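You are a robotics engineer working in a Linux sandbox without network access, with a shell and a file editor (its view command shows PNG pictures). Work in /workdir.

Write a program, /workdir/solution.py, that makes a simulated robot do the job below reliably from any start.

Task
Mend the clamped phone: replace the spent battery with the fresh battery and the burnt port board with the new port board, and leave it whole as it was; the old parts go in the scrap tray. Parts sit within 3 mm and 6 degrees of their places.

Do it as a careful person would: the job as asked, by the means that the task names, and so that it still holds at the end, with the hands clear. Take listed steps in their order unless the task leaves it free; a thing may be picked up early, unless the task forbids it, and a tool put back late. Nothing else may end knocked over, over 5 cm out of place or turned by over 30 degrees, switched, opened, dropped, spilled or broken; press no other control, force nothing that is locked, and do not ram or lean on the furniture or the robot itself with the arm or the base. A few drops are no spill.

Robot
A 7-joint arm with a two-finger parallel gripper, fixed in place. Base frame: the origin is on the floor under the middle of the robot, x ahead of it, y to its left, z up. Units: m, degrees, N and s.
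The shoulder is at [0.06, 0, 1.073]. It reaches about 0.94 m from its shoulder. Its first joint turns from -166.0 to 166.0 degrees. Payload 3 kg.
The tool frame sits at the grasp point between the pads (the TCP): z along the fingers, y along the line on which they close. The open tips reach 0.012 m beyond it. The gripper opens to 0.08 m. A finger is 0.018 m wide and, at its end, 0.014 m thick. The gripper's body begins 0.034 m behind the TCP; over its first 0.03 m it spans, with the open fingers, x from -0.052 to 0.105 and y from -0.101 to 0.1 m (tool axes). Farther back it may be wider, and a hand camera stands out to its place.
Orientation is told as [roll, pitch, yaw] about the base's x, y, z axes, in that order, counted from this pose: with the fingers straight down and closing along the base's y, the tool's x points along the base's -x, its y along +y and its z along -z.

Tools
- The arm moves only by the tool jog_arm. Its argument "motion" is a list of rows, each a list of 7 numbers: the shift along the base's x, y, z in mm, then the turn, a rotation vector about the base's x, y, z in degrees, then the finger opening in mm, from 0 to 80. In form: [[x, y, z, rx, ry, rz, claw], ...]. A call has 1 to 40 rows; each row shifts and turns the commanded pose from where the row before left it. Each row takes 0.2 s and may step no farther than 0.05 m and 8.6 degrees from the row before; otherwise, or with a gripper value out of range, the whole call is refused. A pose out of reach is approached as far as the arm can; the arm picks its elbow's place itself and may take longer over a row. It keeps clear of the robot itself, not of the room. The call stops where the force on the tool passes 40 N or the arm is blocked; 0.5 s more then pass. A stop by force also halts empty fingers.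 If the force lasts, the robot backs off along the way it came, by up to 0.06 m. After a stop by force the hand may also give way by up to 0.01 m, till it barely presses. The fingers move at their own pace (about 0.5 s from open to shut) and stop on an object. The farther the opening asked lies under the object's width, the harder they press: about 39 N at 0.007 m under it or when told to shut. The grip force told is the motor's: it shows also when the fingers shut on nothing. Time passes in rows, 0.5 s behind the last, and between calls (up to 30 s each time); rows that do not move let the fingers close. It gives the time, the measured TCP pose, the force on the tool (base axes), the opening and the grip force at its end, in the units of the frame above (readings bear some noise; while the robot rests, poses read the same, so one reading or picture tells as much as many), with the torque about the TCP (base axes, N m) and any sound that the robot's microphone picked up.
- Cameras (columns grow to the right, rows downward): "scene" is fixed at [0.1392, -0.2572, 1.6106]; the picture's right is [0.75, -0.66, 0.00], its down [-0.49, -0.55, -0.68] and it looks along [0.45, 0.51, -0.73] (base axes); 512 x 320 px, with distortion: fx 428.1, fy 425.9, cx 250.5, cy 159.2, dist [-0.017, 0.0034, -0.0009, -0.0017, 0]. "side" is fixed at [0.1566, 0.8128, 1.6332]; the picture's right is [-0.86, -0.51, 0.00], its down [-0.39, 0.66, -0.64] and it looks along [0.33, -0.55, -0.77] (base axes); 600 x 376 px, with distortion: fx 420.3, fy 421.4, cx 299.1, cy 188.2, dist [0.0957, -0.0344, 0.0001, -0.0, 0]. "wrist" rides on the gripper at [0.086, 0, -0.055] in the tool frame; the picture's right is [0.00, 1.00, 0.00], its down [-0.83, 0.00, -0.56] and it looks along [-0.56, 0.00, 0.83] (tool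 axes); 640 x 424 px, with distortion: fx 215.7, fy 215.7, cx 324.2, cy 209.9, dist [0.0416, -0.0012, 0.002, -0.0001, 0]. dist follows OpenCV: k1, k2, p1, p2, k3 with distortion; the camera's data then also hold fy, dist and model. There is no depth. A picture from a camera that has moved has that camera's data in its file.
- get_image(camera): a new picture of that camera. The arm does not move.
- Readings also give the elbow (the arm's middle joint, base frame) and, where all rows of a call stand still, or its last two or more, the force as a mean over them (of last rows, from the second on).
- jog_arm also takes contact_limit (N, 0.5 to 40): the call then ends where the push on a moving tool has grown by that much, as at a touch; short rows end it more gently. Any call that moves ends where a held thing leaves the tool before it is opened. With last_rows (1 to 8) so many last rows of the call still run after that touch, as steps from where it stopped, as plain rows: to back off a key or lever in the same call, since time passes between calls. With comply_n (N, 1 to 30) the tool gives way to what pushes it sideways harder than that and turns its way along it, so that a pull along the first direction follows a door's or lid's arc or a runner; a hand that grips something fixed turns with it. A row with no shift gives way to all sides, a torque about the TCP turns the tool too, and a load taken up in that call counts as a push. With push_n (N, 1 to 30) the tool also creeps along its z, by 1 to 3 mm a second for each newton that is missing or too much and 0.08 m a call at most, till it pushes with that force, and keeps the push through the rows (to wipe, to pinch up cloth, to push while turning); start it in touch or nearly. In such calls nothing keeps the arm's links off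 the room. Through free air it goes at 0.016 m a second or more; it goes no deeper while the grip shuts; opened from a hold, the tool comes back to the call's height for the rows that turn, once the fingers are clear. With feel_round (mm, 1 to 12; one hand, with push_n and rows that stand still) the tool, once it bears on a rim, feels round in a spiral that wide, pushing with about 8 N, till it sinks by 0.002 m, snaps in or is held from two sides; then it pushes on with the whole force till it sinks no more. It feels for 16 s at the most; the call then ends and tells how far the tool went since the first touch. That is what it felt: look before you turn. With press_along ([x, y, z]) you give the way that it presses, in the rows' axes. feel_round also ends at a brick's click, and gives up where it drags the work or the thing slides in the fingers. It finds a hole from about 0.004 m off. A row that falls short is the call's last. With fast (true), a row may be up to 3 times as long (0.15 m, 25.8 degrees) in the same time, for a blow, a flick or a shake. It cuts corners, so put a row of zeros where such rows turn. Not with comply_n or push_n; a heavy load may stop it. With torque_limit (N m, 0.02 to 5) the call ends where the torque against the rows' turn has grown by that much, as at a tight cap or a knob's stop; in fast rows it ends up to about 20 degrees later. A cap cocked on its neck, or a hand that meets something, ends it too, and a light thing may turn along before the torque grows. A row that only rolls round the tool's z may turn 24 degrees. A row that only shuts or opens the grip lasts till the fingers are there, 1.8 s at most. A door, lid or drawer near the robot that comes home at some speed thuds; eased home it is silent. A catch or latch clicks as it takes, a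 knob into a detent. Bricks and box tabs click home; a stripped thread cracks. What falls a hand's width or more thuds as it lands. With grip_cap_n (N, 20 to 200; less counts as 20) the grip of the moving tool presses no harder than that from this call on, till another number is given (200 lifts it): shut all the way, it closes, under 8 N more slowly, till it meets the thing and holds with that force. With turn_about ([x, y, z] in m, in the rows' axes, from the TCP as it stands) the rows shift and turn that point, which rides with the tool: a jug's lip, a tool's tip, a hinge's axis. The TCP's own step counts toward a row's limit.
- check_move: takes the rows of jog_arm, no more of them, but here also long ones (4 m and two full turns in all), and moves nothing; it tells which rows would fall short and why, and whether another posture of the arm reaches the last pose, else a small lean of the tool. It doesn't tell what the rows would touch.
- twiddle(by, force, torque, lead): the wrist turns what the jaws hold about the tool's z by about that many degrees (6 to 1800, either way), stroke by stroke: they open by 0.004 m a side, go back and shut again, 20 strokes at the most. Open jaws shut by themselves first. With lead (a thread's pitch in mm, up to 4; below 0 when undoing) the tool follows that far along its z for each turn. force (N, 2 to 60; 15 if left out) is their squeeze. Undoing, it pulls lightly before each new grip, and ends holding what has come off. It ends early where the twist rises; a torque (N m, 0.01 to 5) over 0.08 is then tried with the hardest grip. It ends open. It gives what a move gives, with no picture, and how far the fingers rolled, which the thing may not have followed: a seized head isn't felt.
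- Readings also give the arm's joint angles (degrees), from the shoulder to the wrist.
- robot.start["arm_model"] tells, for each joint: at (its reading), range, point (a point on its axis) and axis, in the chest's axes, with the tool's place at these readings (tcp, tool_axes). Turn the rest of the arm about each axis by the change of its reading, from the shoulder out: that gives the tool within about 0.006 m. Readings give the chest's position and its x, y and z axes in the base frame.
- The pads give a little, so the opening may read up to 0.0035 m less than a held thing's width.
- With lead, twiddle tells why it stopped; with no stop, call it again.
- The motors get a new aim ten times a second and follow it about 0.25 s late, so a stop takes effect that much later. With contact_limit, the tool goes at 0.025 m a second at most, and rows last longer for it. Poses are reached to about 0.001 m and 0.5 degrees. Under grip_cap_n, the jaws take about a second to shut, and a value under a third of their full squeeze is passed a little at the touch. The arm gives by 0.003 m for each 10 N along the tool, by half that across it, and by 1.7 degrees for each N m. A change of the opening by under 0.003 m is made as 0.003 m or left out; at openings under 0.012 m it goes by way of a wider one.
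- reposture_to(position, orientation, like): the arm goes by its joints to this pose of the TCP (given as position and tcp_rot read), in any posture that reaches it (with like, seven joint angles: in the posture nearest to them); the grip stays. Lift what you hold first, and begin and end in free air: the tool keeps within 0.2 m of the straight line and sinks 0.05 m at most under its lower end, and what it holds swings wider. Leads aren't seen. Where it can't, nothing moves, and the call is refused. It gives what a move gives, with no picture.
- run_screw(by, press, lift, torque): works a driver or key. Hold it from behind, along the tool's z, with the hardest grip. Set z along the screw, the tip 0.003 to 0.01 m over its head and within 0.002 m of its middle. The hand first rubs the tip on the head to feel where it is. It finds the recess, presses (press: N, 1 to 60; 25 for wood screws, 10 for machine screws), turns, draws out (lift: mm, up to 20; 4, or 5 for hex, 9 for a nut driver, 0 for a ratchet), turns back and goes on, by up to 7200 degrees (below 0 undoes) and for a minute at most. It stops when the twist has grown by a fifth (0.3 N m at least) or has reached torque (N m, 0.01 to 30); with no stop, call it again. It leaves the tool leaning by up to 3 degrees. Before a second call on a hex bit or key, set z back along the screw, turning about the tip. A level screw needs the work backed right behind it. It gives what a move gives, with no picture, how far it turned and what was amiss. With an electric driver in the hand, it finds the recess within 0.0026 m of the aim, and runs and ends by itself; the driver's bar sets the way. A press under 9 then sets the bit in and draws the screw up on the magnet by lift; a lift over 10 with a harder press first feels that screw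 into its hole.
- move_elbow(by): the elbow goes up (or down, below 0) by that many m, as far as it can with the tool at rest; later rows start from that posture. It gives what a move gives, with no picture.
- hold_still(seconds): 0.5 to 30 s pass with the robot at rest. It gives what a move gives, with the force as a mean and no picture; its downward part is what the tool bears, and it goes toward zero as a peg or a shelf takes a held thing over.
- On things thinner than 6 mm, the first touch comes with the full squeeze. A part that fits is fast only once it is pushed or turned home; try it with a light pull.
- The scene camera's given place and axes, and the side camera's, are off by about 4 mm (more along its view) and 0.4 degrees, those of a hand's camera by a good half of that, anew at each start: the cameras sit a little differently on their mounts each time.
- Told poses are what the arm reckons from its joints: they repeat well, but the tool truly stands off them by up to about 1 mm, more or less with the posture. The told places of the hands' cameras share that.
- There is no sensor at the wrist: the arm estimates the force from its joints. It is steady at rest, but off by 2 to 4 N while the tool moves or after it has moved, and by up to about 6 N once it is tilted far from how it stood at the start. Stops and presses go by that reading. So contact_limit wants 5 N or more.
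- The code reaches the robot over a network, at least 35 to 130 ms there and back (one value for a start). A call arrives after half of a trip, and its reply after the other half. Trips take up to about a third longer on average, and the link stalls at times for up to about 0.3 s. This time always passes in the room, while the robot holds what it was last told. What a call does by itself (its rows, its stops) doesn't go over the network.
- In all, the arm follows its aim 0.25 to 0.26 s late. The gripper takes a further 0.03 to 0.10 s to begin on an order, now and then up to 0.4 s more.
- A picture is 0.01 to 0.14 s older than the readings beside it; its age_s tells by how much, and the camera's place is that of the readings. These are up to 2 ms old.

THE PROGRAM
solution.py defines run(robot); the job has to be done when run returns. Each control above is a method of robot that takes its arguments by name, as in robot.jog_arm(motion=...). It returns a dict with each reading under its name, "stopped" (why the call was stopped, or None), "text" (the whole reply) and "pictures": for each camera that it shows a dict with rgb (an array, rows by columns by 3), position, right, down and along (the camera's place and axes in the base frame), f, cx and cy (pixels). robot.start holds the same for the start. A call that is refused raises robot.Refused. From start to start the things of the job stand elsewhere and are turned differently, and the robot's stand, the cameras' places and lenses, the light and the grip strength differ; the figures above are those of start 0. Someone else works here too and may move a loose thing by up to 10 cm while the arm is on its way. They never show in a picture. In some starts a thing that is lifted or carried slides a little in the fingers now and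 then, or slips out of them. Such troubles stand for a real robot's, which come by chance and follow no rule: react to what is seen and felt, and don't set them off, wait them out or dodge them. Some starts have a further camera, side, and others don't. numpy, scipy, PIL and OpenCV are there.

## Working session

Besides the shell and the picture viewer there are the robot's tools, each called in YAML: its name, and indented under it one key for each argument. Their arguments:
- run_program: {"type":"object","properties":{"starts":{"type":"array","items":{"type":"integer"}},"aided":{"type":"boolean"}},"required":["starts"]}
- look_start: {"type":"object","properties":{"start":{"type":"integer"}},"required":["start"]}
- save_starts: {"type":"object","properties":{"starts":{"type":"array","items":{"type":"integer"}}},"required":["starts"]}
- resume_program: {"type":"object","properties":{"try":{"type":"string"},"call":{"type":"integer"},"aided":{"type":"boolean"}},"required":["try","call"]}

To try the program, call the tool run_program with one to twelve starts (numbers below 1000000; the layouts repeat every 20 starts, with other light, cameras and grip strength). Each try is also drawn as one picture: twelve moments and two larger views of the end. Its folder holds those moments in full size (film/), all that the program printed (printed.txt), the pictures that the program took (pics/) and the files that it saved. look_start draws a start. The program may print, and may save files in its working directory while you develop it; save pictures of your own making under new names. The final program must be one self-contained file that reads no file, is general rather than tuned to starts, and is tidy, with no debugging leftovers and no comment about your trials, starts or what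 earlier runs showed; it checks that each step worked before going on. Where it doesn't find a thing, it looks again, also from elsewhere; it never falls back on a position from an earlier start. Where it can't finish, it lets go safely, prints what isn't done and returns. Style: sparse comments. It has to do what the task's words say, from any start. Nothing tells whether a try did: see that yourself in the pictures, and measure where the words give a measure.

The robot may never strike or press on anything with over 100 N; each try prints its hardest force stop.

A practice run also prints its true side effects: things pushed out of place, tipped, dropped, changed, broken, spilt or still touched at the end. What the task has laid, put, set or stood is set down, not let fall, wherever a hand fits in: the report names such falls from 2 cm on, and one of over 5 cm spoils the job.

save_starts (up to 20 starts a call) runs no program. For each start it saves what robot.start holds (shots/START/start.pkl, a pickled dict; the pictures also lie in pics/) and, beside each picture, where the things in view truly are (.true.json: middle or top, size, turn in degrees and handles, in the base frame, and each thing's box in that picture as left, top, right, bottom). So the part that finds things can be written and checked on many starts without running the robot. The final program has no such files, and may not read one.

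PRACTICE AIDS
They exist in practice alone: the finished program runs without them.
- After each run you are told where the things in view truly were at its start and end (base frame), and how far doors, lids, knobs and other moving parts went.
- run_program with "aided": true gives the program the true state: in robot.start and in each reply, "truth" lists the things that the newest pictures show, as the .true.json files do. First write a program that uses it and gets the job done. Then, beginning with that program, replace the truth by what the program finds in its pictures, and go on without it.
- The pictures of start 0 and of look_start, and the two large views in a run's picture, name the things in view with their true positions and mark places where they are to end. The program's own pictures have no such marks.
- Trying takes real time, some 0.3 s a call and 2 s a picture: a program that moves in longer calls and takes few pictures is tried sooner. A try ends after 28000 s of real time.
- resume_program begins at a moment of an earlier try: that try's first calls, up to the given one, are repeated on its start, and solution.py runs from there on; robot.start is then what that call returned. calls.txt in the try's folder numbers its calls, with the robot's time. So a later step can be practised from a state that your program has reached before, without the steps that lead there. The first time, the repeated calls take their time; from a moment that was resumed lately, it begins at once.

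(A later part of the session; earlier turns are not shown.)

```bash
cd /workdir && cat src/3_arm.py src/4_job.py
```

```text
# ---------------------------------------------------------------- the arm


class Mishap(Exception):
    """A step went wrong in a way that looking again and retrying may mend."""


class Stuck(Exception):
    """The job can't go on."""


class Arm:
    """Keeps the measured pose and the commanded one (aim); they differ by up to a millimetre."""

    def __init__(self, robot):
        self.robot = robot
        self.mount = np.eye(4)
        self.holding = self.snapped = False
        self.read(robot.start)
        self.aim, self.claw = self.pose, min(self.width, 80.0)

    def read(self, reply):
        self.pose = pose_of(*np.array(reply["position"]) * 1000, *reply["tcp_rot"]) @ FINGERS_DOWN
        self.width = reply["width"] * 1000
        self.force = np.array(reply["ft_force"], float)
        for line in reply["text"].split("\n"):
            if line.startswith("heard") and ("snap" in line or "pop" in line):
                self.snapped = line.rfind("snap") > line.rfind("pop")

    def view(self):
        picture = self.robot.get_image(camera="wrist")["pictures"]["wrist"]
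        return View(picture, self.mount, self.pose, self.width)

    def jog(self, step, count=1, **options):
        """Repeat a shift and turn; tells whether the rows ran to their end."""
        reply = self.robot.jog_arm(motion=[[*map(float, step), float(self.claw)]] * count, **options)
        self.read(reply)
        self.aim = moved(self.aim, np.asarray(step, float) * count)
        if reply["stopped"]:
            way = np.asarray(step[:3]) / (np.linalg.norm(step[:3]) + 1e-9)
            self.aim = shifted(self.aim, way * (way @ (self.pose - self.aim)[:3, 3]))
            if np.abs(difference(self.aim, self.pose)).max() > 1.2:
                self.aim = self.pose
        if self.holding and (self.width < 5 or "left the tool" in str(reply["stopped"])):
            self.holding = False
            raise Mishap("the part slipped out of the fingers")
        return not reply["stopped"]

    def go(self, goal, pace=35.0, **options):
        step = difference(self.aim, goal)
        count = int(max(np.linalg.norm(step[:3]) / pace, np.linalg.norm(step[3:]) / 7)) + 1
        free = all(self.jog(step / count, min(40, count - done), **options)
                   for done in range(0, count, 40))
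        error = difference(self.aim, self.pose)
        if np.abs(error).max() > 3:
            self.aim = self.pose
        elif free and np.abs(step).max() > 8:
            self.aim = moved(self.aim, 0.2 * error)
        return free

    def lift(self, by, pace=10.0):
        return self.go(shifted(self.aim, [0, 0, by]), pace)

    def feel(self, goal, pace=5.0):
        """Go until something is touched; tells whether the way was free."""
        return self.go(goal, pace, contact_limit=6)

    def travel(self, goal, floor, opening=None):
        """Go to a pose by way of heights no lower than floor, and take the opening up there."""
        if self.aim[2, 3] < floor - 1 and not self.go(at_height(self.aim, floor), pace=20):
            raise Mishap("the hand can't rise")
        self.claw = opening or self.claw
        stops = [at_height(goal, max(goal[2, 3], floor))]
        turn = self.wrist_turn(goal) - self.wrist_turn(self.aim)
        if abs(turn) > 120:
            stops.insert(0, moved(self.aim, np.r_[(stops[0] - self.aim)[:3, 3], 0, 0, turn] / 2))
        if not all(self.go(stop) for stop in stops):
            raise Mishap("the arm was stopped on its way")
        if goal[2, 3] < floor and not self.feel(goal):
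            raise Mishap("something is in the way")

    @staticmethod
    def wrist_turn(pose):
        """The hand's heading from the arm's own, unwrapped along the range of the last joint."""
        return (heading(pose) - np.degrees(np.arctan2(pose[1, 3], pose[0, 3])) + 135) % 360 - 135

    def open(self, width):
        self.holding, self.claw = False, min(width, 80.0)
        self.jog(np.zeros(6))

    def shut(self, squeeze=200):
        self.claw = 0.0
        self.jog(np.zeros(6), 2, grip_cap_n=squeeze)

    def pull(self):
        """Draw the held part straight up till it comes free."""
        for rows in (6, 3, 3):
            if self.jog([0, 0, 1.5, 0, 0, 0], rows) and self.aim[2, 3] - self.pose[2, 3] < 2.5:
                return True
        return False

    def push(self, limit, steer=None):
        """Push down until a snap or the limit, steering at first touch; then take the load off."""
        rest, start, load = self.force[2], self.aim[2, 3], 0.0
        inward = SHOULDER - self.pose[:2, 3]
        inward /= np.linalg.norm(inward)
        self.snapped = False
        while load < limit and start - self.aim[2, 3] < 26 and not self.snapped:
            if load > 3.5 and steer:
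                steer = steer()
                continue
            # Under load the arm yields outwards, so it is led inwards by as much.
            step = np.r_[0.2 * inward, -1.5] if load > 3.5 else (0, 0, -1.0)
            if not self.jog(np.r_[step, 0, 0, 0]):
                break
            load = self.force[2] - rest
        self.jog(difference(self.aim, self.pose))


# ---------------------------------------------------------------- the job

TRIES = 6
CARRY = 43  # a carried part's underside, over the mat
CLEAR = 84  # the empty hand's TCP, over the mat
PARKING = {COVER: (0, -295), SPEAKER: (-55, -205), SHIELD: (45, -205), FLEX: (0, -135)}
IN_TRAY = {OLD_BATTERY: pose_of(-8, 14, 4), OLD_PORT: pose_of(-8, -34, 4, rz=-90)}
REPLACES = {NEW_BATTERY: OLD_BATTERY, NEW_PORT: OLD_PORT}


def recognise(thing, view, guess, radius, turn, cell, spread, heights=(0,)):
    """The pose near the guess that best explains the view, or None."""
    best, found = 0.0, None
    for height in heights:
        for score, pose in search(thing.model, view, shifted(guess, [0, 0, height]), radius, turn, cell):
            pose, agreement, _ = fit(thing.model, [view], pose, spread)
            merit = agreement + score - abs(heading(inverse(guess) @ pose)) / 2000
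            if agreement > thing.agreement and merit > best and thing.has_tint(view, pose):
                best, found = merit, pose
    return found


def purple_spots(view):
    """Rough places of the purple patches in a view, were each the back cover; largest first."""
    mask = view.channel("purple") > 0.25 * view.rgb[..., 1] + 8
    mask = cv2.morphologyEx(mask.astype(np.uint8), cv2.MORPH_CLOSE, np.ones((3, 3)))
    _, _, stats, middles = cv2.connectedComponentsWithStats(mask)
    spots = []
    for k in 1 + np.argsort(-stats[1:, cv2.CC_STAT_AREA])[:2]:
        ray = view.pose[:3, :3] @ np.r_[(middles[k] - view.centre) / view.focal, 1]
        area = stats[k, cv2.CC_STAT_AREA]
        if area > 40 and ray[2] < -0.1:
            spots.append(view.pose[:3, 3] + ray * view.focal[0] * np.sqrt(9500 * -ray[2] / area))
    return spots


class Job:
    def __init__(self, robot):
        self.robot, self.arm = robot, Arm(robot)
        self.clamp = None
        self.last = {}  # where each thing was last seen
        self.seats = {}

    def height(self, over_mat):
        return self.clamp[2, 3] + over_mat

    def view(self):
        """A wrist picture; near the clamp, the camera's place is corrected by the clamp itself."""
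        view = self.arm.view()
        if self.seats and np.linalg.norm((view.tool - self.clamp)[:2, 3]) < 130:
            seen, agreement, _ = fit(CLAMP_EDGES, [view], self.clamp, (0.7, 0.7, 0.7, 0.04, 0.04, 0.1),
                                     (3, 2, 2))
            if agreement > 0.3:
                view.pose = self.clamp @ inverse(seen) @ view.pose
        return view

    def look(self, frame, x, z, opening=80, y=0, **turn):
        """A view from the TCP at x, y and z in the frame, with the hand turned about its origin."""
        goal = frame @ pose_of(**turn) @ pose_of(x, y, z) @ FINGERS_DOWN
        floor = goal[2, 3] if self.clamp is None else self.height(CLEAR)
        self.arm.travel(at_height(goal, max(goal[2, 3], floor)), floor, opening)
        return self.view()

    def find_phone(self):
        high = max(self.arm.pose[2, 3], 1020.0)
        pictures = self.robot.start["pictures"]
        hints = [spot for name in ("scene", "side", "wrist") if name in pictures
                 for spot in purple_spots(View(pictures[name]))]
        hints += [apply(pose_of(rz=bearing), [600, 0, high - 250]) for bearing in (0, 45, -45, 90, -90)]
        for hint in hints:
            if not 300 < np.hypot(*hint[:2]) < 1050:
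                continue
            frame = pose_of(*hint[:2] * min(1, 750 / np.hypot(*hint[:2])), high,
                            rz=np.degrees(np.arctan2(hint[1], hint[0])))
            view = self.look(frame, -50, 0)
            for spot in purple_spots(view):
                sight = (spot - view.pose[:3, 3]) / (spot[2] - view.pose[2, 3])
                poses = [recognise(PHONE, view, pose_of(*(spot + sight * dz - [0, 0, 35])), 45, 180, 3.5,
                                   (8, 8, 20, 0.5, 0.5, 5)) for dz in range(-60, 61, 20)]
                fits = [fit(PHONE.model, [view], p, (8, 8, 20, 0.5, 0.5, 5)) for p in poses if p is not None]
                if fits and max(f[1] for f in fits) > 0.65:
                    return levelled(max(fits, key=lambda f: f[1])[0])
        raise Stuck("the clamped phone wasn't found")

    def calibrate(self):
        """Fit the clamp's pose and the wrist camera's true place to views from all round."""
        self.clamp = self.find_phone()
        near = recognise(PHONE, self.look(self.clamp, 15, 125), self.clamp, 25, 8, 2,
                         (8, 8, 15, 0.5, 0.5, 5), heights=(-12, 0, 12))
        if near is None:
            raise Mishap("the phone isn't where it seemed to be")
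        self.clamp = levelled(near)
        views = [self.look(self.clamp, x, z, y=y, rx=roll, rz=turn) for x, y, z, roll, turn in (
            (-20, 70, 100, 0, 0), (20, 0, 115, -25, 0), (20, 0, 115, 25, 0), (20, -70, 100, 0, 0),
            (30, 0, 100, 0, -45), (30, 0, 100, 0, 45), (40, 50, 100, 0, 90), (40, 0, 110, 0, 135))]
        clamp, agreement, mount = fit(PHONE.model, views, self.clamp, (5, 5, 5, 0.05, 0.05, 2),
                                      (8, 8, 6, 4, 3, 2, 2), np.eye(4))
        if agreement < 0.6:
            raise Mishap("the views of the phone don't agree")
        self.clamp, self.arm.mount = levelled(clamp), mount
        for part in (*PARKING, *IN_TRAY):
            self.last[part] = self.seats[part] = self.clamp @ pose_of(*part.seat)

    def inspect(self, thing, guess):
        """The thing's exact pose from two close views, or None if it isn't at the guess."""
        x, y, z, turn = thing.grip
        frame = levelled(guess) @ pose_of(x, y, 0, rz=turn)
        views = [self.look(frame, 30, z + 50)]
        pose = recognise(thing, views[0], guess, 22, 20, 1 + max(thing.size) / 160, (3, 3, 5, 3, 3, 5))
        if pose is None:
            return None
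        views.append(self.look(frame, -15, z + 25))
        pose, agreement, _ = fit(thing.model, views, pose, (3, 3, 5, 3, 3, 5))
        if agreement < thing.agreement:
            return None
        level, flat_agreement, _ = fit(thing.model, views, levelled(pose), (3, 3, 5, 0.03, 0.03, 5))
        rise = np.ptp(apply(pose, thing.corners())[:, 2])
        return level if rise < 0.7 or (tilt(pose) < 4 and flat_agreement > agreement - 0.05) else pose

    def locate(self, thing):
        """Look where the thing was last seen, then round that place, then along the bench."""
        guess = self.last.get(thing)
        pose = None if guess is None else self.inspect(thing, guess)
        home = np.zeros(3) if guess is None else apply(inverse(self.clamp), guess[:3, 3])
        places = [(home[0], home[1])] * (guess is not None)
        places += sorted(((x, y) for y in (190, 350, 0, -170, -330) for x in (-20, -90)),
                         key=lambda p: (p[0], guess is not None and -abs(p[1] - home[1])), reverse=True)
        for x, y in places:
            if pose is not None:
                break
            frame = self.clamp @ pose_of(x, y)
            view = self.look(frame, -20, 135)
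            if guess is not None:
                frame = pose_of(*frame[:3, 3], rz=heading(guess))
            rough = recognise(thing, view, frame, 135, 45 if thing is TRAY else 180,
                              1.1 + max(thing.size[:2]) / 120, (5, 5, 8, 3, 3, 5), heights=(3, 16, 29))
            pose = None if rough is None else self.inspect(thing, rough)
        if pose is None:
            raise Stuck(f"the {thing.name} wasn't found")
        self.last[thing] = pose
        return pose

    def free_spot(self, part):
        """A pose on bare mat, as near as can be to the part's parking place."""
        wanted = np.array(PARKING[part])
        view = self.look(self.clamp @ pose_of(0, wanted[1]), 0, 160)
        x, y = np.meshgrid(np.arange(-200, 200, 2.0), np.arange(-200, 200, 2.0) + wanted[1])
        points = apply(self.clamp, np.stack([x, y, 0 * x], -1))
        bare = (view.sample("blueness", view.project(points)) > 0.2) & view.sees(points)
        bare = cv2.medianBlur(bare.astype(np.uint8), 3)
        room = np.ones((int(part.size[1] / 2 + 22) | 1, int(part.size[0] / 2 + 8) | 1))
        free = cv2.erode(bare, room, borderValue=0) > 0
        if not free.any():
            raise Mishap(f"there is no room for the {part.name}")
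        best = np.argmin(np.where(free, np.hypot(x - wanted[0], y - wanted[1]), np.inf))
        return self.clamp @ pose_of(x.flat[best], y.flat[best])

    def in_hand(self, part, held):
        """Measure the held part's pose; held is where it should be in the tool's frame."""
        view, guess = self.view(), self.arm.pose @ held
        tilts = (2, 0.3) if part.grip[3] else (0.3, 2)
        spread = (2, 2, 2, *tilts, 3 if part is COVER else 0.5)
        pose, agreement, _ = fit(part.model, [view], guess, spread)
        if agreement < 0.8:
            pose = recognise(part, view, guess, 9, 6, 0.8, (3, 3, 3, 3, 3, 3))
        if pose is None:
            raise Mishap(f"the {part.name} doesn't show between the fingers")
        return inverse(self.arm.pose) @ pose

    def pick(self, part, squeeze):
        """Find the part, take it and lift it; returns its pose in the tool's frame."""
        pose, arm = self.locate(part), self.arm
        depth = part.size[2] + TIP - part.grip[2]
        grip = pose @ part.hand()
        arm.travel(grip @ pose_of(z=-depth - 3), self.height(CLEAR), part.opening)
        again, agreement, _ = fit(part.model, [self.view()], pose, (2, 2, 0.5, 0.2, 0.2, 1))
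        if agreement < 0.8 * part.agreement or np.linalg.norm((again - pose)[:3, 3]) > 2:
            raise Mishap(f"the {part.name} has moved")
        if not arm.feel(grip, pace=1) and (inverse(arm.pose) @ grip)[2, 3] > depth - 1.0:
            raise Mishap(f"the fingers don't get round the {part.name}")
        held = inverse(arm.pose) @ fit(part.model, [self.view()], pose, (2, 2, 2, 0.05, 0.05, 0.5))[0]
        arm.shut(squeeze)
        if not -4.5 < arm.width - part.width < 2:
            raise Mishap(f"the {part.name} isn't well between the fingers")
        arm.holding = True
        if not arm.pull():
            raise Mishap(f"the {part.name} won't come up")
        return self.in_hand(part, held)

    def carry(self, part, held, goal):
        """Bring the part level over the goal; returns its pose in the tool's frame."""
        hand = at_height(goal, self.height(CARRY)) @ inverse(held)
        try:
            self.arm.travel(hand, hand[2, 3])
        finally:
            self.last[part] = at_height(levelled(self.arm.pose @ held), self.height(10))
        return self.in_hand(part, held)

    def lay(self, part, held, goal):
        hand = goal @ inverse(held)
        self.last[part] = goal
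        if self.arm.feel(shifted(hand, [0, 0, 3])):
            self.arm.feel(shifted(hand, [0, 0, -4]), pace=1)
        self.release(part)

    def release(self, part):
        self.arm.open(max(part.opening, self.arm.width + 4))
        self.arm.lift(12, pace=4)

    def park(self, part, squeeze):
        goal = self.free_spot(part)
        self.lay(part, self.carry(part, self.pick(part, squeeze), goal), goal)

    def parked(self, part):
        pose = inverse(self.clamp) @ self.locate(part)
        return pose[2, 3] < 5 and tilt(pose) < 4 and abs(pose[1, 3]) > 90

    def scrap(self, part, squeeze):
        held = self.carry(part, self.pick(part, squeeze), self.last[TRAY] @ IN_TRAY[part])
        tray = recognise(TRAY, self.view(), self.last[TRAY], 130, 45, 3, (5, 5, 0.5, 0.1, 0.1, 5))
        if tray is not None and np.abs(difference(tray, self.last[TRAY])).max() > 3:
            self.last[TRAY] = tray
            held = self.carry(part, held, tray @ IN_TRAY[part])
        self.lay(part, held, self.last[TRAY] @ IN_TRAY[part])

    def scrapped(self, part):
        corners = apply(self.locate(part), part.corners() * (0.85, 1, 1))
        corners = apply(inverse(self.locate(TRAY)), corners)
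        return np.all(np.abs(corners[:, :2]) < np.array(TRAY.size[:2]) / 2 + 2) and corners[:, 2].max() < 14

    def insert(self, part, squeeze):
        """Bring the part to its seat and push it home; tells whether it snapped in."""
        arm, seat = self.arm, self.seats[REPLACES.get(part, part)]
        held = self.carry(part, self.pick(part, squeeze), seat)
        self.last[part] = seat
        for over in (7, 3):
            if not arm.feel(shifted(seat, [0, 0, over]) @ inverse(held), pace=2):
                arm.lift(2)
            held = self.in_hand(part, held)

        def steer():
            for _ in range(4):
                pose = arm.pose @ self.in_hand(part, held)
                if self.offset(part, pose)[0] < 0.55 or arm.snapped:
                    break
                arm.jog(difference(arm.pose, seat @ inverse(pose) @ arm.pose) * (0.8, 0.8, 0, 0, 0, 0.8))

        arm.go(at_height(seat @ inverse(held), arm.aim[2, 3]))
        arm.push(4 if part is FLEX else 30, steer)
        self.release(part)
        return arm.snapped

    def press(self, part):
        """Press the part home with the shut fingertips; tells whether it snapped in."""
        arm = self.arm
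        arm.shut()
        for x, y in part.press:
            tips = levelled(self.last[part]) @ pose_of(x, y, part.size[2] + TIP, rz=part.grip[3])
            arm.travel(shifted(tips, [0, 0, 3]) @ FINGERS_DOWN, self.height(CLEAR))
            arm.push(33)
            arm.lift(12)
            if arm.snapped:
                break
        return arm.snapped

    def offset(self, part, pose):
        """How far the pose lies beside the part's seat and over it, at its worst corner."""
        seat = self.seats[REPLACES.get(part, part)]
        errors = apply(inverse(seat) @ pose, part.corners()) - part.corners()
        return np.abs(errors[:, :2]).max(), errors[:, 2].max()

    def attempt(self, step, *arguments):
        try:
            return step(*arguments) is not False
        except Mishap as mishap:
            print(f"{mishap}; trying again")
            self.let_go()
            return False

    def let_go(self):
        """Set down whatever is held, open the fingers and lift the hand."""
        arm = self.arm
        try:
            if arm.holding:
                arm.feel(at_height(arm.aim, self.height(TIP - 2)), pace=2)
        except Mishap as mishap:
            print(mishap)
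        arm.open(max(arm.claw, arm.width + 5))
        if self.clamp is not None and arm.pose[2, 3] < self.height(CLEAR):
            arm.lift(self.height(CLEAR) - arm.aim[2, 3])

    def take_out(self, part):
        move, done = (self.park, self.parked) if part in PARKING else (self.scrap, self.scrapped)
        for _ in range(TRIES):
            self.attempt(move, part, part.squeeze)
            if self.attempt(lambda: bool(done(part))):
                return
        raise Stuck(f"the {part.name} couldn't be taken out and put aside")

    def put_in(self, part):
        def seated(snapped):
            beside, over = self.offset(part, self.locate(part))
            if beside < 2 and over < 3 and not (snapped and over < 0.7):
                self.press(part)
                beside, over = self.offset(part, self.locate(part))
            return bool(beside < 1.2 and over < 0.7)

        for _ in range(TRIES):
            if self.attempt(seated, self.attempt(self.insert, part, part.squeeze)):
                return
        raise Stuck(f"the {part.name} couldn't be pushed home")

    def survey(self):
        if not any(self.attempt(self.calibrate) for _ in range(3)):
            raise Stuck("the phone couldn't be measured")
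        for thing in (NEW_PORT, NEW_BATTERY, TRAY):
            self.attempt(self.locate, thing)


def run(robot):
    job = Job(robot)
    steps = [("find the things", job.survey, ())]
    steps += [(f"take out the {part.name}", job.take_out, (part,))
              for part in (COVER, SPEAKER, SHIELD, FLEX, OLD_BATTERY, OLD_PORT)]
    steps += [(f"put in the {part.name}", job.put_in, (part,))
              for part in (NEW_PORT, NEW_BATTERY, FLEX, SHIELD, SPEAKER, COVER)]
    for k, (_, step, arguments) in enumerate(steps):
        try:
            step(*arguments)
        except (Stuck, robot.Refused) as reason:
            print(f"Stopped: {reason}. Not done: {'; '.join(s[0] for s in steps[k:])}.")
            break
    else:
        print("The phone is mended.")
    job.let_go()
    job.arm.lift(80)
```

```bash
cd /workdir && cat src/1_vision.py src/2_things.py
```

```text
"""Mend the clamped phone: a fresh battery and a new port board go in, the old ones to the tray.

Lengths are in mm, angles in degrees, poses are 4x4 matrices in the base frame. A thing's own
frame has its origin under its middle, x towards the phone's camera end and z up.
"""
from dataclasses import dataclass, replace

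import cv2
import numpy as np
from scipy.spatial.transform import Rotation


def pose_of(x=0.0, y=0.0, z=0.0, rx=0.0, ry=0.0, rz=0.0):
    pose = np.eye(4)
    pose[:3, :3] = Rotation.from_euler("xyz", [rx, ry, rz], degrees=True).as_matrix()
    pose[:3, 3] = x, y, z
    return pose


def inverse(pose):
    return np.linalg.inv(pose)


def apply(pose, points):
    return np.asarray(points, float) @ pose[:3, :3].T + pose[:3, 3]


def shifted(pose, shift):
    pose = pose.copy()
    pose[:3, 3] += shift
    return pose


def at_height(pose, z):
    return shifted(pose, [0, 0, z - pose[2, 3]])


def heading(pose):
    return np.degrees(np.arctan2(-pose[0, 1], pose[1, 1]))


def levelled(pose):
    return pose_of(*pose[:3, 3], rz=heading(pose))


def tilt(pose):
    return np.degrees(np.arccos(min(1.0, abs(pose[2, 2]))))


def difference(start, goal):
    """Shift and rotation vector, in base axes, that take one pose to another."""
    turn = Rotation.from_matrix(goal[:3, :3] @ start[:3, :3].T).as_rotvec(degrees=True)
    return np.r_[goal[:3, 3] - start[:3, 3], turn]


def moved(pose, step):
    pose = shifted(pose, step[:3])
    pose[:3, :3] = Rotation.from_rotvec(step[3:6], degrees=True).as_matrix() @ pose[:3, :3]
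    return pose


# ---------------------------------------------------------------- seeing

CHANNELS = {
    "light": lambda r, g, b: np.minimum(np.minimum(r, g), b),
    "dim": lambda r, g, b: -np.minimum(np.minimum(r, g), b),
    "black": lambda r, g, b: -np.maximum(np.maximum(r, g), b),
    "red": lambda r, g, b: r - np.maximum(g, b),
    "warm": lambda r, g, b: r - b,
    "blue": lambda r, g, b: b - r,
    "yellow": lambda r, g, b: np.minimum(r, g) - b,
    "purple": lambda r, g, b: 2 * (np.minimum(r, b) - g),
    "blueness": lambda r, g, b: (b - r) / (b + r + 10),
}
SKIP = -1.0
EDGE = np.dtype([("at", float, 3), ("out", float, 3), ("wall", float), ("channel", "U8")])


def edges(channel, points, outward, z, wall):
    rows = np.zeros(len(points), EDGE)
    rows["at"][:, :2], rows["at"][:, 2] = points, z
    rows["out"][:, :2], rows["wall"], rows["channel"] = outward, wall, channel
    return rows


def box(channel, x0, x1, y0, y1, z, wall=0.0, sides="xXyY", corner=1.0):
    """Edge points of a level rectangle that stands out in a channel.

    Where its side faces the camera, the edge is taken wall mm lower, or not at all (SKIP).
    """
    rows = []
    for side in sides:
        lo, hi = (y0, y1) if side in "xX" else (x0, x1)
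        run = np.linspace(lo + corner, hi - corner, int(np.clip((hi - lo) / 1.8, 2, 14)))
        fixed = np.full(len(run), {"x": x0, "X": x1, "y": y0, "Y": y1}[side])
        sign = 1 if side.isupper() else -1
        if side in "xX":
            rows.append(edges(channel, np.c_[fixed, run], (sign, 0), z, wall))
        else:
            rows.append(edges(channel, np.c_[run, fixed], (0, sign), z, wall))
    return np.concatenate(rows)


def disc(channel, x, y, radius, z, wall=0.0):
    angles = np.linspace(0, 2 * np.pi, 16 if radius < 8 else 28, endpoint=False)
    outward = np.c_[np.cos(angles), np.sin(angles)]
    return edges(channel, outward * radius + (x, y), outward, z, wall)


def arrow(channel, x0, x1, half, z):
    share = np.linspace(0.15, 0.75, 5)
    slant = np.array([half, x1 - x0]) / np.hypot(half, x1 - x0)
    flanks = [edges(channel, np.c_[x0 + share * (x1 - x0), s * half * (1 - share)],
                    slant * (1, s), z, 0) for s in (1, -1)]
    return np.concatenate([box(channel, x0, x1, -half, half, z, sides="x"), *flanks])


class View:
    """A picture with its camera; for the wrist camera also where the fingers were."""

    def __init__(self, picture, mount=None, tool=None, opening=0.0):
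        self.rgb = cv2.GaussianBlur(np.asarray(picture["rgb"], np.float32), (0, 0), 0.6)
        self.focal = np.array([picture["f"], picture.get("fy", picture["f"])])
        self.centre = np.array([picture["cx"], picture["cy"]])
        self.dist = np.array(picture.get("dist", np.zeros(5)), float)
        axes = np.array([picture["right"], picture["down"], picture["along"]], float).T
        self.told = pose_of(*np.array(picture["position"]) * 1000)
        self.told[:3, :3] = Rotation.from_matrix(axes).as_matrix()
        self.pose = self.told if mount is None else self.told @ mount
        self.tool, self.opening, self.cache = tool, opening, {}

    def channel(self, name):
        if name not in self.cache:
            self.cache[name] = CHANNELS[name](*cv2.split(self.rgb))
        return self.cache[name]

    def project(self, points):
        local = apply(inverse(self.pose), points)
        x, y = np.moveaxis(local[..., :2] / np.maximum(local[..., 2:], 1.0), -1, 0).clip(-3, 3)
        k1, k2, p1, p2, k3 = self.dist
        r = x * x + y * y
        gain = 1 + r * (k1 + r * (k2 + r * k3))
        bent = np.stack([x * gain + 2 * p1 * x * y + p2 * (r + 2 * x * x),
                         y * gain + 2 * p2 * x * y + p1 * (r + 2 * y * y)], -1)
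        return bent * self.focal + self.centre

    def sees(self, points):
        pixels = self.project(points)
        size = np.array(self.rgb.shape[1::-1])
        seen = np.all((pixels > 3) & (pixels < size - 4), -1)
        seen &= apply(inverse(self.pose), points)[..., 2] > 20
        if self.tool is None:
            return seen
        eye = apply(inverse(self.tool), self.pose[:3, 3])
        rays = apply(inverse(self.tool), points) - eye
        for face in (10.0, 0.0, -9.0):
            share = (face - eye[0]) / np.minimum(rays[..., 0], -1e-6)
            side = np.abs(eye[1] + share * rays[..., 1]) - self.opening / 2
            z = eye[2] + share * rays[..., 2]
            finger = (z < 13.5) & (side > -1.5) & (side < 17 + 1.2 * np.maximum(0, 6 - z))
            seen &= ~((share < 1) & (finger | (z < -27)))
        return seen

    def sample(self, name, pixels):
        pixels = pixels.astype(np.float32)
        return cv2.remap(self.channel(name), pixels[..., 0], pixels[..., 1], cv2.INTER_LINEAR,
                         borderMode=cv2.BORDER_REPLICATE)

    def match(self, model, pose, reach):
        """Find the model's edges within reach pixels of where the pose puts them."""
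        at, out = apply(pose, model["at"]), model["out"] @ pose[:3, :3].T
        sight = self.pose[:3, 3] - at
        slant = np.sum(sight * out, 1) / np.abs(sight @ pose[:3, 2])
        usable = self.sees(at) & ((model["wall"] >= 0) | (slant < 0.02))
        local = model["at"] - np.outer(model["wall"].clip(0) * (slant > 0), (0, 0, 1))
        model, local, out = model[usable], local[usable], out[usable]
        at = apply(pose, local)
        pixels = self.project(at)
        along = self.project(at + 0.2 * np.cross(pose[:3, 2], out)) - pixels
        along /= np.linalg.norm(along, axis=1, keepdims=True) + 1e-9
        normal = along[:, ::-1] * (1, -1)
        normal *= np.sign(np.sum(normal * (self.project(at + 0.2 * out) - pixels), 1))[:, None]
        steps = np.arange(-reach - 1.0, reach + 1.1, 0.5)
        profile = np.zeros((len(at), len(steps)))
        for name in np.unique(model["channel"]):
            k = model["channel"] == name
            line = pixels[k, None] + steps[:, None] * normal[k, None]
            profile[k] = sum(self.sample(name, line + s * along[k, None]) for s in (-1, 0, 1)) / 3
        fall = profile[:, :-2] - profile[:, 2:]
        before, middle, after, steps = fall[:, :-2], fall[:, 1:-1], fall[:, 2:], steps[2:-2]
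        peaks = np.where((middle >= before) & (middle >= after), middle, 0).clip(0)
        best = np.arange(len(at)), np.argmax(np.sqrt(peaks) * np.exp(-(steps / reach) ** 2 / 2), 1)
        bend = np.minimum(before[best] + after[best] - 2 * middle[best], -1e-6)
        offset = steps[best[1]] + 0.25 * np.clip((before[best] - after[best]) / bend, -1, 1)
        weight = np.clip((peaks[best] - 3) / 9, 0, 1)
        return local, pixels + offset[:, None] * normal, normal, weight


def fit(model, views, pose, spread, reaches=(5, 3, 2, 2), mount=None):
    """Fit a pose to the views' edges; spread is how far each of its six values may be off.

    With a mount given, the camera's place on the hand is fitted too. Returns the pose, the share
    of the edges that agree with it, and the mount.
    """
    spread = np.r_[spread, [] if mount is None else [3, 3, 4, 0.5, 0.5, 0.5]]
    values = np.zeros(len(spread))

    def unpack(values):
        if mount is not None:
            for view in views:
                view.pose = view.told @ mount @ pose_of(*values[6:])
        return pose @ pose_of(*values[:6])

    def misses(values):
        trial = unpack(values)
        return np.concatenate([np.sum((view.project(apply(trial, at)) - pixels) * normal, 1)
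                               for view, (at, pixels, normal, _) in zip(views, found)])

    for reach in reaches:
        found = [view.match(model, unpack(values), reach) for view in views]
        strength = np.concatenate([f[3] for f in found])
        miss = misses(values)
        slopes = np.array([misses(values + step) - miss
                           for step in np.eye(len(values)) * 0.01]).T / 0.01
        for width in (reach / 2, reach / 3, reach / 4):
            weight = strength / (1 + (miss / width) ** 2) ** 2 / 0.5 ** 2
            step = np.linalg.solve(slopes.T * weight @ slopes + np.diag(spread ** -2.0),
                                   -slopes.T @ (weight * miss) - values / spread ** 2)
            values, miss = values + step, miss + slopes @ step
    agreeing = np.sum(strength * (np.abs(miss) < 0.9)) / max(len(miss), 0.35 * len(model) * len(views))
    return unpack(values), agreeing, None if mount is None else mount @ pose_of(*values[6:])


def search(model, view, guess, radius, turn, cell, count=3):
    """Best (score, pose) pairs for the model in the plane of the guess, within radius and turn."""
    size = np.linalg.norm(model["at"][:, :2], axis=1).max()
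    near, margin = int(radius / cell) + 1, int(size / cell) + 2
    axis = np.arange(-near - margin, near + margin + 1) * cell
    x, y = np.meshgrid(axis, axis)
    bearings = np.arange(16) * np.pi / 8
    keys = [(name, round(z)) for name, z in zip(model["channel"], model["at"][:, 2])]
    responses = {}
    for name, z in set(keys):
        points = apply(guess, np.stack([x, y, np.full(x.shape, z)], -1))
        flat = cv2.GaussianBlur(view.sample(name, view.project(points)), (0, 0), 0.6)
        gy, gx = np.gradient(flat)
        scale = 1 / (np.hypot(gx, gy) + 6)
        hidden = ~view.sees(points)
        responses[name, z] = []
        for bearing in bearings:
            response = (-(gx * np.cos(bearing) + gy * np.sin(bearing)) * scale).clip(0) ** 2
            response = cv2.dilate(response.astype(np.float32), np.ones((3, 3))) * 0.7 + response * 0.3
            response[hidden] = 0.2
            responses[name, z].append((response * 60).astype(np.int16))
    width, best = 2 * near + 1, []
    for angle in np.linspace(-turn, turn, 2 * int(np.radians(turn) * size / cell / 1.5 + 1) + 1):
        turned = pose_of(rz=angle)
        starts = np.rint(apply(turned, model["at"])[:, :2] / cell).astype(int) + margin
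        out = apply(turned, model["out"])
        bins = np.rint(np.arctan2(out[:, 1], out[:, 0]) * 8 / np.pi).astype(int) % 16
        total = np.zeros((width, width), np.int16)
        for key, k, (i, j) in zip(keys, bins, starts):
            total += responses[key][k][j:j + width, i:i + width]
        for _ in range(2):
            j, i = np.unravel_index(np.argmax(total), total.shape)
            best.append((total[j, i] / 60 / len(model), (i - near) * cell, (j - near) * cell, angle))
            total[max(j - 6, 0):j + 7, max(i - 6, 0):i + 7] = 0
    kept = []
    for score, dx, dy, angle in sorted(best, reverse=True):
        if len(kept) < count and all(np.hypot(dx - k[1], dy - k[2]) > 5 * cell
                                     or 15 < abs(angle - k[3]) < 345 for k in kept):
            kept.append((score, dx, dy, angle))
    return [(score, guess @ pose_of(dx, dy, rz=angle)) for score, dx, dy, angle in kept]


# ---------------------------------------------------------------- the things


@dataclass(frozen=True, eq=False)
class Thing:
    name: str
    model: np.ndarray
    size: tuple  # length, width and height
    grip: tuple = (0, 0, 40, 0)  # the TCP's x, y, z and turn, in the thing's frame
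    width: float = 56  # between the pads
    opening: float = 63
    squeeze: float = 200
    seat: tuple = (0, 0, 0)  # in the clamp's frame
    press: tuple = ((0, 0),)  # where fingertips push it home
    tint: tuple = None  # x, y, z and range of blueness that tell an old part from its spare
    agreement: float = 0.5  # share of its edges that must be found

    def hand(self):
        x, y, z, turn = self.grip
        return pose_of(x, y, z, rz=turn) @ FINGERS_DOWN

    def corners(self):
        return np.array([(a * self.size[0] / 2, b * self.size[1] / 2, 0)
                         for a in (-1, 1) for b in (-1, 1)])

    def has_tint(self, view, pose):
        if self.tint is None:
            return True
        x, y, z, low, high = self.tint
        patch = [[(x + a, y + b, z) for a in (-1.5, 0, 1.5)] for b in (-1.5, 0, 1.5)]
        return low < np.median(view.sample("blueness", view.project(apply(pose, patch)))) < high


def joined(*shapes):
    return np.concatenate(shapes)


def placed(model, shift):
    model = model.copy()
    model["at"] += shift
    return model


FINGERS_DOWN = np.diag([-1.0, 1.0, -1.0, 1.0])
TIP = 12.0  # from the TCP to the fingertips
SHOULDER = np.array([60.0, 0.0])

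COVER = Thing("back cover", joined(
    box("purple", -81.15, 81.15, -37.7, 37.7, 6.9, wall=4, corner=11),
    disc("red", -4, 0, 14.8, 27.7), box("light", 48, 72.1, -15.1, 25, 7.9, corner=2),
    disc("black", 54.6, 17, 4, 8), disc("black", 65.1, 17, 4, 8)),
    size=(162, 75, 27.7), grip=(-4, 0, 22, 0), width=38, opening=56, seat=(0, 0, 28), press=((-4, 0),))
SPEAKER = Thing("loudspeaker", joined(
    box("light", -5.6, 5.6, 3.9, 20.3, 6.75), box("light", -3.2, 3.2, -19.1, -8.7, 6.75),
    box("black", -8.05, 8.05, -28, 28, 6.6, wall=SKIP, corner=3)),
    size=(16, 56, 6.7), grip=(0, 0, 14.4, 0), seat=(-68, 0, 27))
SHIELD = Thing("shield", joined(
    box("light", -12.9, 13.4, -23.15, 3, 4.55),
    *[disc(channel, x, 17, radius, 4.55) for x in (-0.2, 10.3)
      for channel, radius in (("light", 4.5), ("dim", 2.7))]),
    size=(38, 56, 4.5), grip=(0, 0, 12.8, 0), seat=(55, 0, 29))
FLEX = Thing("flex", joined(
    box("red", -51.5, 51.5, -6.03, 6.03, 3.35, sides="yY", corner=4),
    box("red", -51.5, 51.7, -6, 6, 3.4, sides="xX"), arrow("light", 38.2, 48, 4.5, 3.35),
    box("light", 51.5, 58.9, -7.08, 7.08, 3.3, wall=SKIP, sides="XyY"),
    box("black", -58.3, -51.5, -7, 7, 3.3, wall=SKIP, sides="xyY")),
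    size=(117, 14, 3.4), grip=(54, -0.2, 12.2, 0), width=14, opening=17, squeeze=20,
    seat=(-12, -12, 29), press=((52, 0), (-52, 0)))
BATTERY_EDGES = joined(
    box("yellow", -41.05, -37.8, -27.1, 27.1, 4.75), box("yellow", 37.8, 41.05, -27.1, 27.1, 4.75),
    box("red", 42, 48, 8.9, 17.2, 2.7, sides="XyY"))
OLD_BATTERY = Thing("spent battery", joined(BATTERY_EDGES, disc("dim", -9, -8, 15.8, 4.75)),
                    size=(104, 56, 4.8), grip=(0, 0, 13.7, 0), seat=(-11, 0, 27),
                    tint=(-9, 1, 4.75, -1, -0.22))
NEW_BATTERY = replace(OLD_BATTERY, name="fresh battery", tint=(-20, 1, 4.75, -0.22, 0.3),
                      model=joined(BATTERY_EDGES, box("dim", 19.5, 32.5, -22, -9, 4.75)))
GOLD_PAD = box("warm", -0.7, 4.2, -17.05, -6.9, 1.45, sides="XyY")
OLD_PORT = Thing("burnt port board", joined(
    GOLD_PAD, box("dim", -6.55, 6.55, -16, 11, 1.0, wall=1, sides="xX"),
    box("black", -6.4, 6.4, 12.3, 20.8, 5, wall=SKIP, sides="xXY")),
    size=(13, 44, 5), grip=(0, 22, 13.7, 90), width=13, opening=19, seat=(-69, 0, 27),
    press=((3, 12),), tint=(3.5, 0, 1, -1, 0.12))
NEW_PORT = replace(OLD_PORT, name="new port board", tint=(3.5, 0, 1, 0.12, 1), model=joined(
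    GOLD_PAD, box("blue", -6.45, 6.45, -21.95, 12, 1.3, wall=1, sides="xXy"),
    box("black", -6.3, 6.3, 12.3, 20.75, 5, wall=3.5), box("black", -2.8, -0.8, -18.7, -16.6, 1.6),
    box("light", -6.3, 0.6, -4.2, 4.3, 3.7, wall=SKIP, sides="XyY")))
CLAMP_EDGES = joined(
    *[disc("light", x, y, 4.25, 11.5) for x in (-74.2, 74.2) for y in (-54.2, 54.2)],
    box("red", -45.85, 45.85, 38, 53.85, 26.15, wall=SKIP, sides="xXY"),
    box("red", -45.85, 45.85, -53.85, -40, 26.15, wall=SKIP, sides="xXy"))
PHONE = Thing("clamped phone", joined(CLAMP_EDGES, placed(COVER.model, COVER.seat)), size=(168, 128, 56))
TRAY = Thing("scrap tray", box("red", -75, 75, -70, 70, 20, wall=SKIP, corner=14),
             size=(144, 134, 20), grip=(40, 0, 60, 0))
```

```bash
cd /workdir && cat src/9_debug.py dv.py show.py; grep -n 'tray\|burnt' runs/021_start6/log.txt | head -80; ls runs/021_start6 | head -20; ls runs/021_start6/*.png | wc -l
```

```text
import pickle as _pk, time as _time
np.set_printoptions(suppress=True, linewidth=200, precision=2)
_S = dict(job=None, n=0, t=0, log=open('log.txt', 'w'))
def _L(*a):
    print(f"{_S['t']:.0f}", *a, file=_S['log'], flush=True)
def _p(T):
    if T is None: return None
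    j = _S['job']
    if j.clamp is not None: T = inverse(j.clamp) @ T
    return difference(np.eye(4), T).round(2)
def _tcp(): return _p(_S['job'].arm.pose @ FINGERS_DOWN)
def _wrap(cls, name, show):
    f = getattr(cls, name)
    def g(self, *a, **k):
        r = f(self, *a, **k); show(self, r, *a, **k); return r
    setattr(cls, name, g)
_jog = Arm.read
def _read(self, reply):
    _jog(self, reply); _S['t'] = reply['time_s']; self.heard = ' '.join(l for l in reply['text'].split('\n') if l.startswith('heard'))
    if _S['job'] and (self.heard or reply['stopped'] or _S.get('v')):
        _L('      jog', _tcp(), 'F', self.force, 'w', round(self.width, 1), self.heard, str(reply['stopped'] or '')[:70])
Arm.read = _read
_view = Arm.view
def _v(self):
    v = _view(self); _S['n'] += 1; v.n = _S['n']
    cv2.imwrite(f"v{v.n:03d}.png", v.raw[:, :, ::-1])
    _pk.dump(dict(told=v.told, pose=v.pose, tool=v.tool, opening=v.opening, focal=v.focal, centre=v.centre, dist=v.dist, clamp=_S['job'].clamp), open(f"v{v.n:03d}.pkl", 'wb'))
    return v
Arm.view = _v
_vi = View.__init__
def _vinit(self, picture, *a, **k):
    _vi(self, picture, *a, **k); self.raw = picture['rgb']; self.n = 0
View.__init__ = _vinit
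_fit = fit
def fit(model, views, pose, *a, **k):
    r = _fit(model, views, pose, *a, **k)
    _L('         fit', len(model), [v.n for v in views], _p(r[0]), round(r[1], 2))
    return r
_push = Arm.push
def _pu(self, limit, *a):
    _S['v'] = 1; _L('   push from', _tcp()); z = self.pose[2, 3]; f0 = self.force[2]; fs = []
    rd = self.read
    def read(reply): rd(reply); fs.append(self.force[2] - f0)
    self.read = read
    try: r = _push(self, limit, *a)
    finally: _S['v'] = 0; del self.read
    _L('   PUSH', self.snapped, 'peak', round(max(fs), 1), 'sank', round(z - self.pose[2, 3], 1)); return r
Arm.push = _pu
_wrap(Arm, 'shut', lambda s, r, *a: _L('   shut', _tcp(), round(s.width, 1)))
_wrap(Job, 'calibrate', lambda s, r: _L('CAL', difference(np.eye(4), s.clamp), difference(np.eye(4), s.arm.mount)))
_wrap(Job, 'locate', lambda s, r, t: _L('  LOC', t.name, _p(r)))
_wrap(Job, 'free_spot', lambda s, r, t: _L('  SPOT', t.name, _p(r)))
_wrap(Job, 'in_hand', lambda s, r, t, h: _L('   HAND', t.name, _p(s.arm.pose @ r), 'change', difference(np.eye(4), inverse(h) @ r)))
_wrap(Job, 'offset', lambda s, r, t, p: _L('  OFF', t.name, np.array(r)))
_wrap(Job, 'pick', lambda s, r, t, *a: _L('  PICKED', t.name))
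_wrap(Job, 'take_out', lambda s, r, t: _L('OUT', t.name))
_wrap(Job, 'put_in', lambda s, r, t: _L('IN', t.name))
_ji = Job.__init__
def _jinit(self, robot):
    _ji(self, robot); _S['job'] = self
Job.__init__ = _jinit
_mi = Mishap.__init__
def _minit(self, m): _mi(self, m); _L('MISHAP', m, _tcp())
Mishap.__init__ = _minit

_jv = Job.view
def _jview(self):
    v = _jv(self); d = _pk.load(open(f"v{v.n:03d}.pkl", 'rb')); d['pose'] = v.pose; _pk.dump(d, open(f"v{v.n:03d}.pkl", 'wb'))
    return v
Job.view = _jview
import pickle,glob,sys,os
exec(open('/workdir/final.py').read())
from scipy.optimize import least_squares
np.set_printoptions(suppress=True,linewidth=200,precision=2)
def rd(r): return glob.glob(f'/workdir/runs/{int(r):03d}_*')[0]
def V(r,n):
    d=pickle.load(open(f'{rd(r)}/v{n:03d}.pkl','rb')); raw=cv2.imread(f'{rd(r)}/v{n:03d}.png')[:,:,::-1]
    v=View(dict(rgb=raw,f=1,cx=0,cy=0,right=[1,0,0],down=[0,1,0],along=[0,0,1],position=[0,0,0]))
    v.__dict__.update(d); v.raw=raw; v.n=n; v.r=r; return v
def P6(v,a):
    T=moved(np.eye(4),np.array(a,float)); return v.clamp@T
def rel(v,T): return difference(np.eye(4),inverse(v.clamp)@T)
def draw(v,items,s=4,half=(70,70),centre=None):
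    c=v.project(items[0][1][:3,3]) if centre is None else np.array(centre,float)
    A=np.array([[s,0,s*(half[0]-c[0])],[0,s,s*(half[1]-c[1])]])
    im=cv2.warpAffine(v.raw[:,:,::-1].copy(),A,(int(2*s*half[0]),int(2*s*half[1])),flags=cv2.INTER_CUBIC)
    for m,P in items:
        at,px,n,w=v.match(m,P,2); q=v.project(apply(P,at)); e=np.sum((q-px)*n,1)
        for a,ww,ee in zip(q,w,e): cv2.circle(im,tuple(int(x) for x in np.rint(a*s+A[:,2])),1 if s<3 else 2,(0,255,0) if ww>0.5 and abs(ee)<0.9 else (0,0,255),-1)
    cv2.putText(im,f'{v.r}:{v.n}',(3,14),0,0.5,(0,255,255),1)
    return im
def mont(ims,cols,f='a'):
    ims=list(ims)
    while len(ims)%cols: ims.append(ims[0]*0)
    cv2.imwrite(f'/workdir/tmp/{f}.png',np.vstack([np.hstack(ims[i:i+cols]) for i in range(0,len(ims),cols)]))
import sys,pickle,cv2,numpy as np
# show.py out scale cols [crop x0,y0,x1,y1] files
def load(f):
    if f.endswith('.pkl'): return pickle.load(open(f,'rb'))['rgb'][:,:,::-1].copy()
    return cv2.imread(f)
out,sc,cols=sys.argv[1],float(sys.argv[2]),int(sys.argv[3]); fs=sys.argv[4:]; crop=None
if ',' in fs[0]: crop=list(map(int,fs[0].split(','))); fs=fs[1:]
ims=[]
for f in fs:
    im=load(f)
    if crop: im=im[crop[1]:crop[3],crop[0]:crop[2]]
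    ims.append(cv2.resize(im,None,fx=sc,fy=sc,interpolation=cv2.INTER_CUBIC if sc>1 else cv2.INTER_AREA))
while len(ims)%cols: ims.append(ims[0]*0)
cv2.imwrite('tmp/'+out+'.png',np.vstack([np.hstack(ims[i:i+cols]) for i in range(0,len(ims),cols)]))
82:44   LOC scrap tray [-32.69 338.13  13.27   0.    -0.     0.06]
255:191   LOC scrap tray [-39.11 357.77  11.8   -0.    -0.    -0.02]
264:196   LOC burnt port board [-69.09  -0.04  26.33  -0.     0.    -0.05]
275:204    HAND burnt port board [-68.88   0.95  33.81   0.94   0.15   0.25] change [-0.08  1.19 -1.03  0.94 -0.05  0.11]
276:204   PICKED burnt port board
280:209    HAND burnt port board [-50.3  309.73  43.8   -0.31   0.87 -86.28] change [-0.07  0.08  0.57 -0.78  0.42 -0.13]
287:210    HAND burnt port board [-47.69 307.61  43.98  -0.28   1.66 -87.52] change [ 0.02  0.17 -0.04 -0.67  0.44 -0.25]
345:248   LOC burnt port board [ -1.35 -14.15  29.47  -0.     0.   -90.18]
351:251   LOC scrap tray [-26.3  339.44   6.51   0.    -0.     0.02]
359:255   LOC burnt port board [ -1.25 -14.11  29.48   0.     0.   -90.04]
365:262 MISHAP the burnt port board isn't well between the fingers [ 20.31 -13.54  43.9    0.     0.     0.02]
373:267   LOC burnt port board [ -1.06 -14.12  29.17  -0.     0.   -90.04]
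379:271   LOC scrap tray [-25.82 340.65   5.52   0.    -0.    -0.04]
387:274   LOC burnt port board [ -1.21 -14.09  29.24  -0.     0.   -90.04]
393:281 MISHAP the burnt port board isn't well between the fingers [ 20.71 -13.64  42.7    0.    -0.1    0.02]
401:286   LOC burnt port board [ -1.21 -14.07  29.32  -0.     0.   -90.02]
407:290   LOC scrap tray [-23.48 344.34   2.93   0.     0.    -0.07]
415:293   LOC burnt port board [ -1.4  -14.1   29.47  -0.     0.   -90.07]
421:300 MISHAP the burnt port board isn't well between the fingers [ 20.51 -14.24  43.7    0.1   -0.2    0.02]
429:305   LOC burnt port board [ -1.18 -14.14  29.09   0.     0.   -90.05]
435:308   LOC scrap tray [-23.46 344.48   2.72   0.    -0.    -0.01]
443:312   LOC burnt port board [ -1.   -14.17  29.38  -0.     0.   -90.06]
449:318 MISHAP the burnt port board isn't well between the fingers [ 20.71 -14.34  43.3    0.1    0.1   -0.08]
457:324   LOC burnt port board [ -1.25 -14.1   29.56   0.     0.   -90.12]
463:327   LOC scrap tray [-24.18 343.05   3.47   0.    -0.     0.  ]
471:331   LOC burnt port board [ -1.19 -14.1   29.56  -0.     0.   -90.15]
477:337 MISHAP the burnt port board isn't well between the fingers [ 20.81 -13.74  43.5    0.     0.    -0.08]
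485:342   LOC burnt port board [ -1.47 -14.14  29.68  -0.     0.   -89.98]
491:346   LOC scrap tray [-23.03 345.39   2.18   0.    -0.    -0.01]
calls.txt
film
film.png
log.txt
pics
printed.txt
solution.py
v001.pkl
v001.png
v002.pkl
v002.png
v003.pkl
v003.png
v004.pkl
v004.png
v005.pkl
v005.png
v006.pkl
v006.png
v007.pkl
130
```

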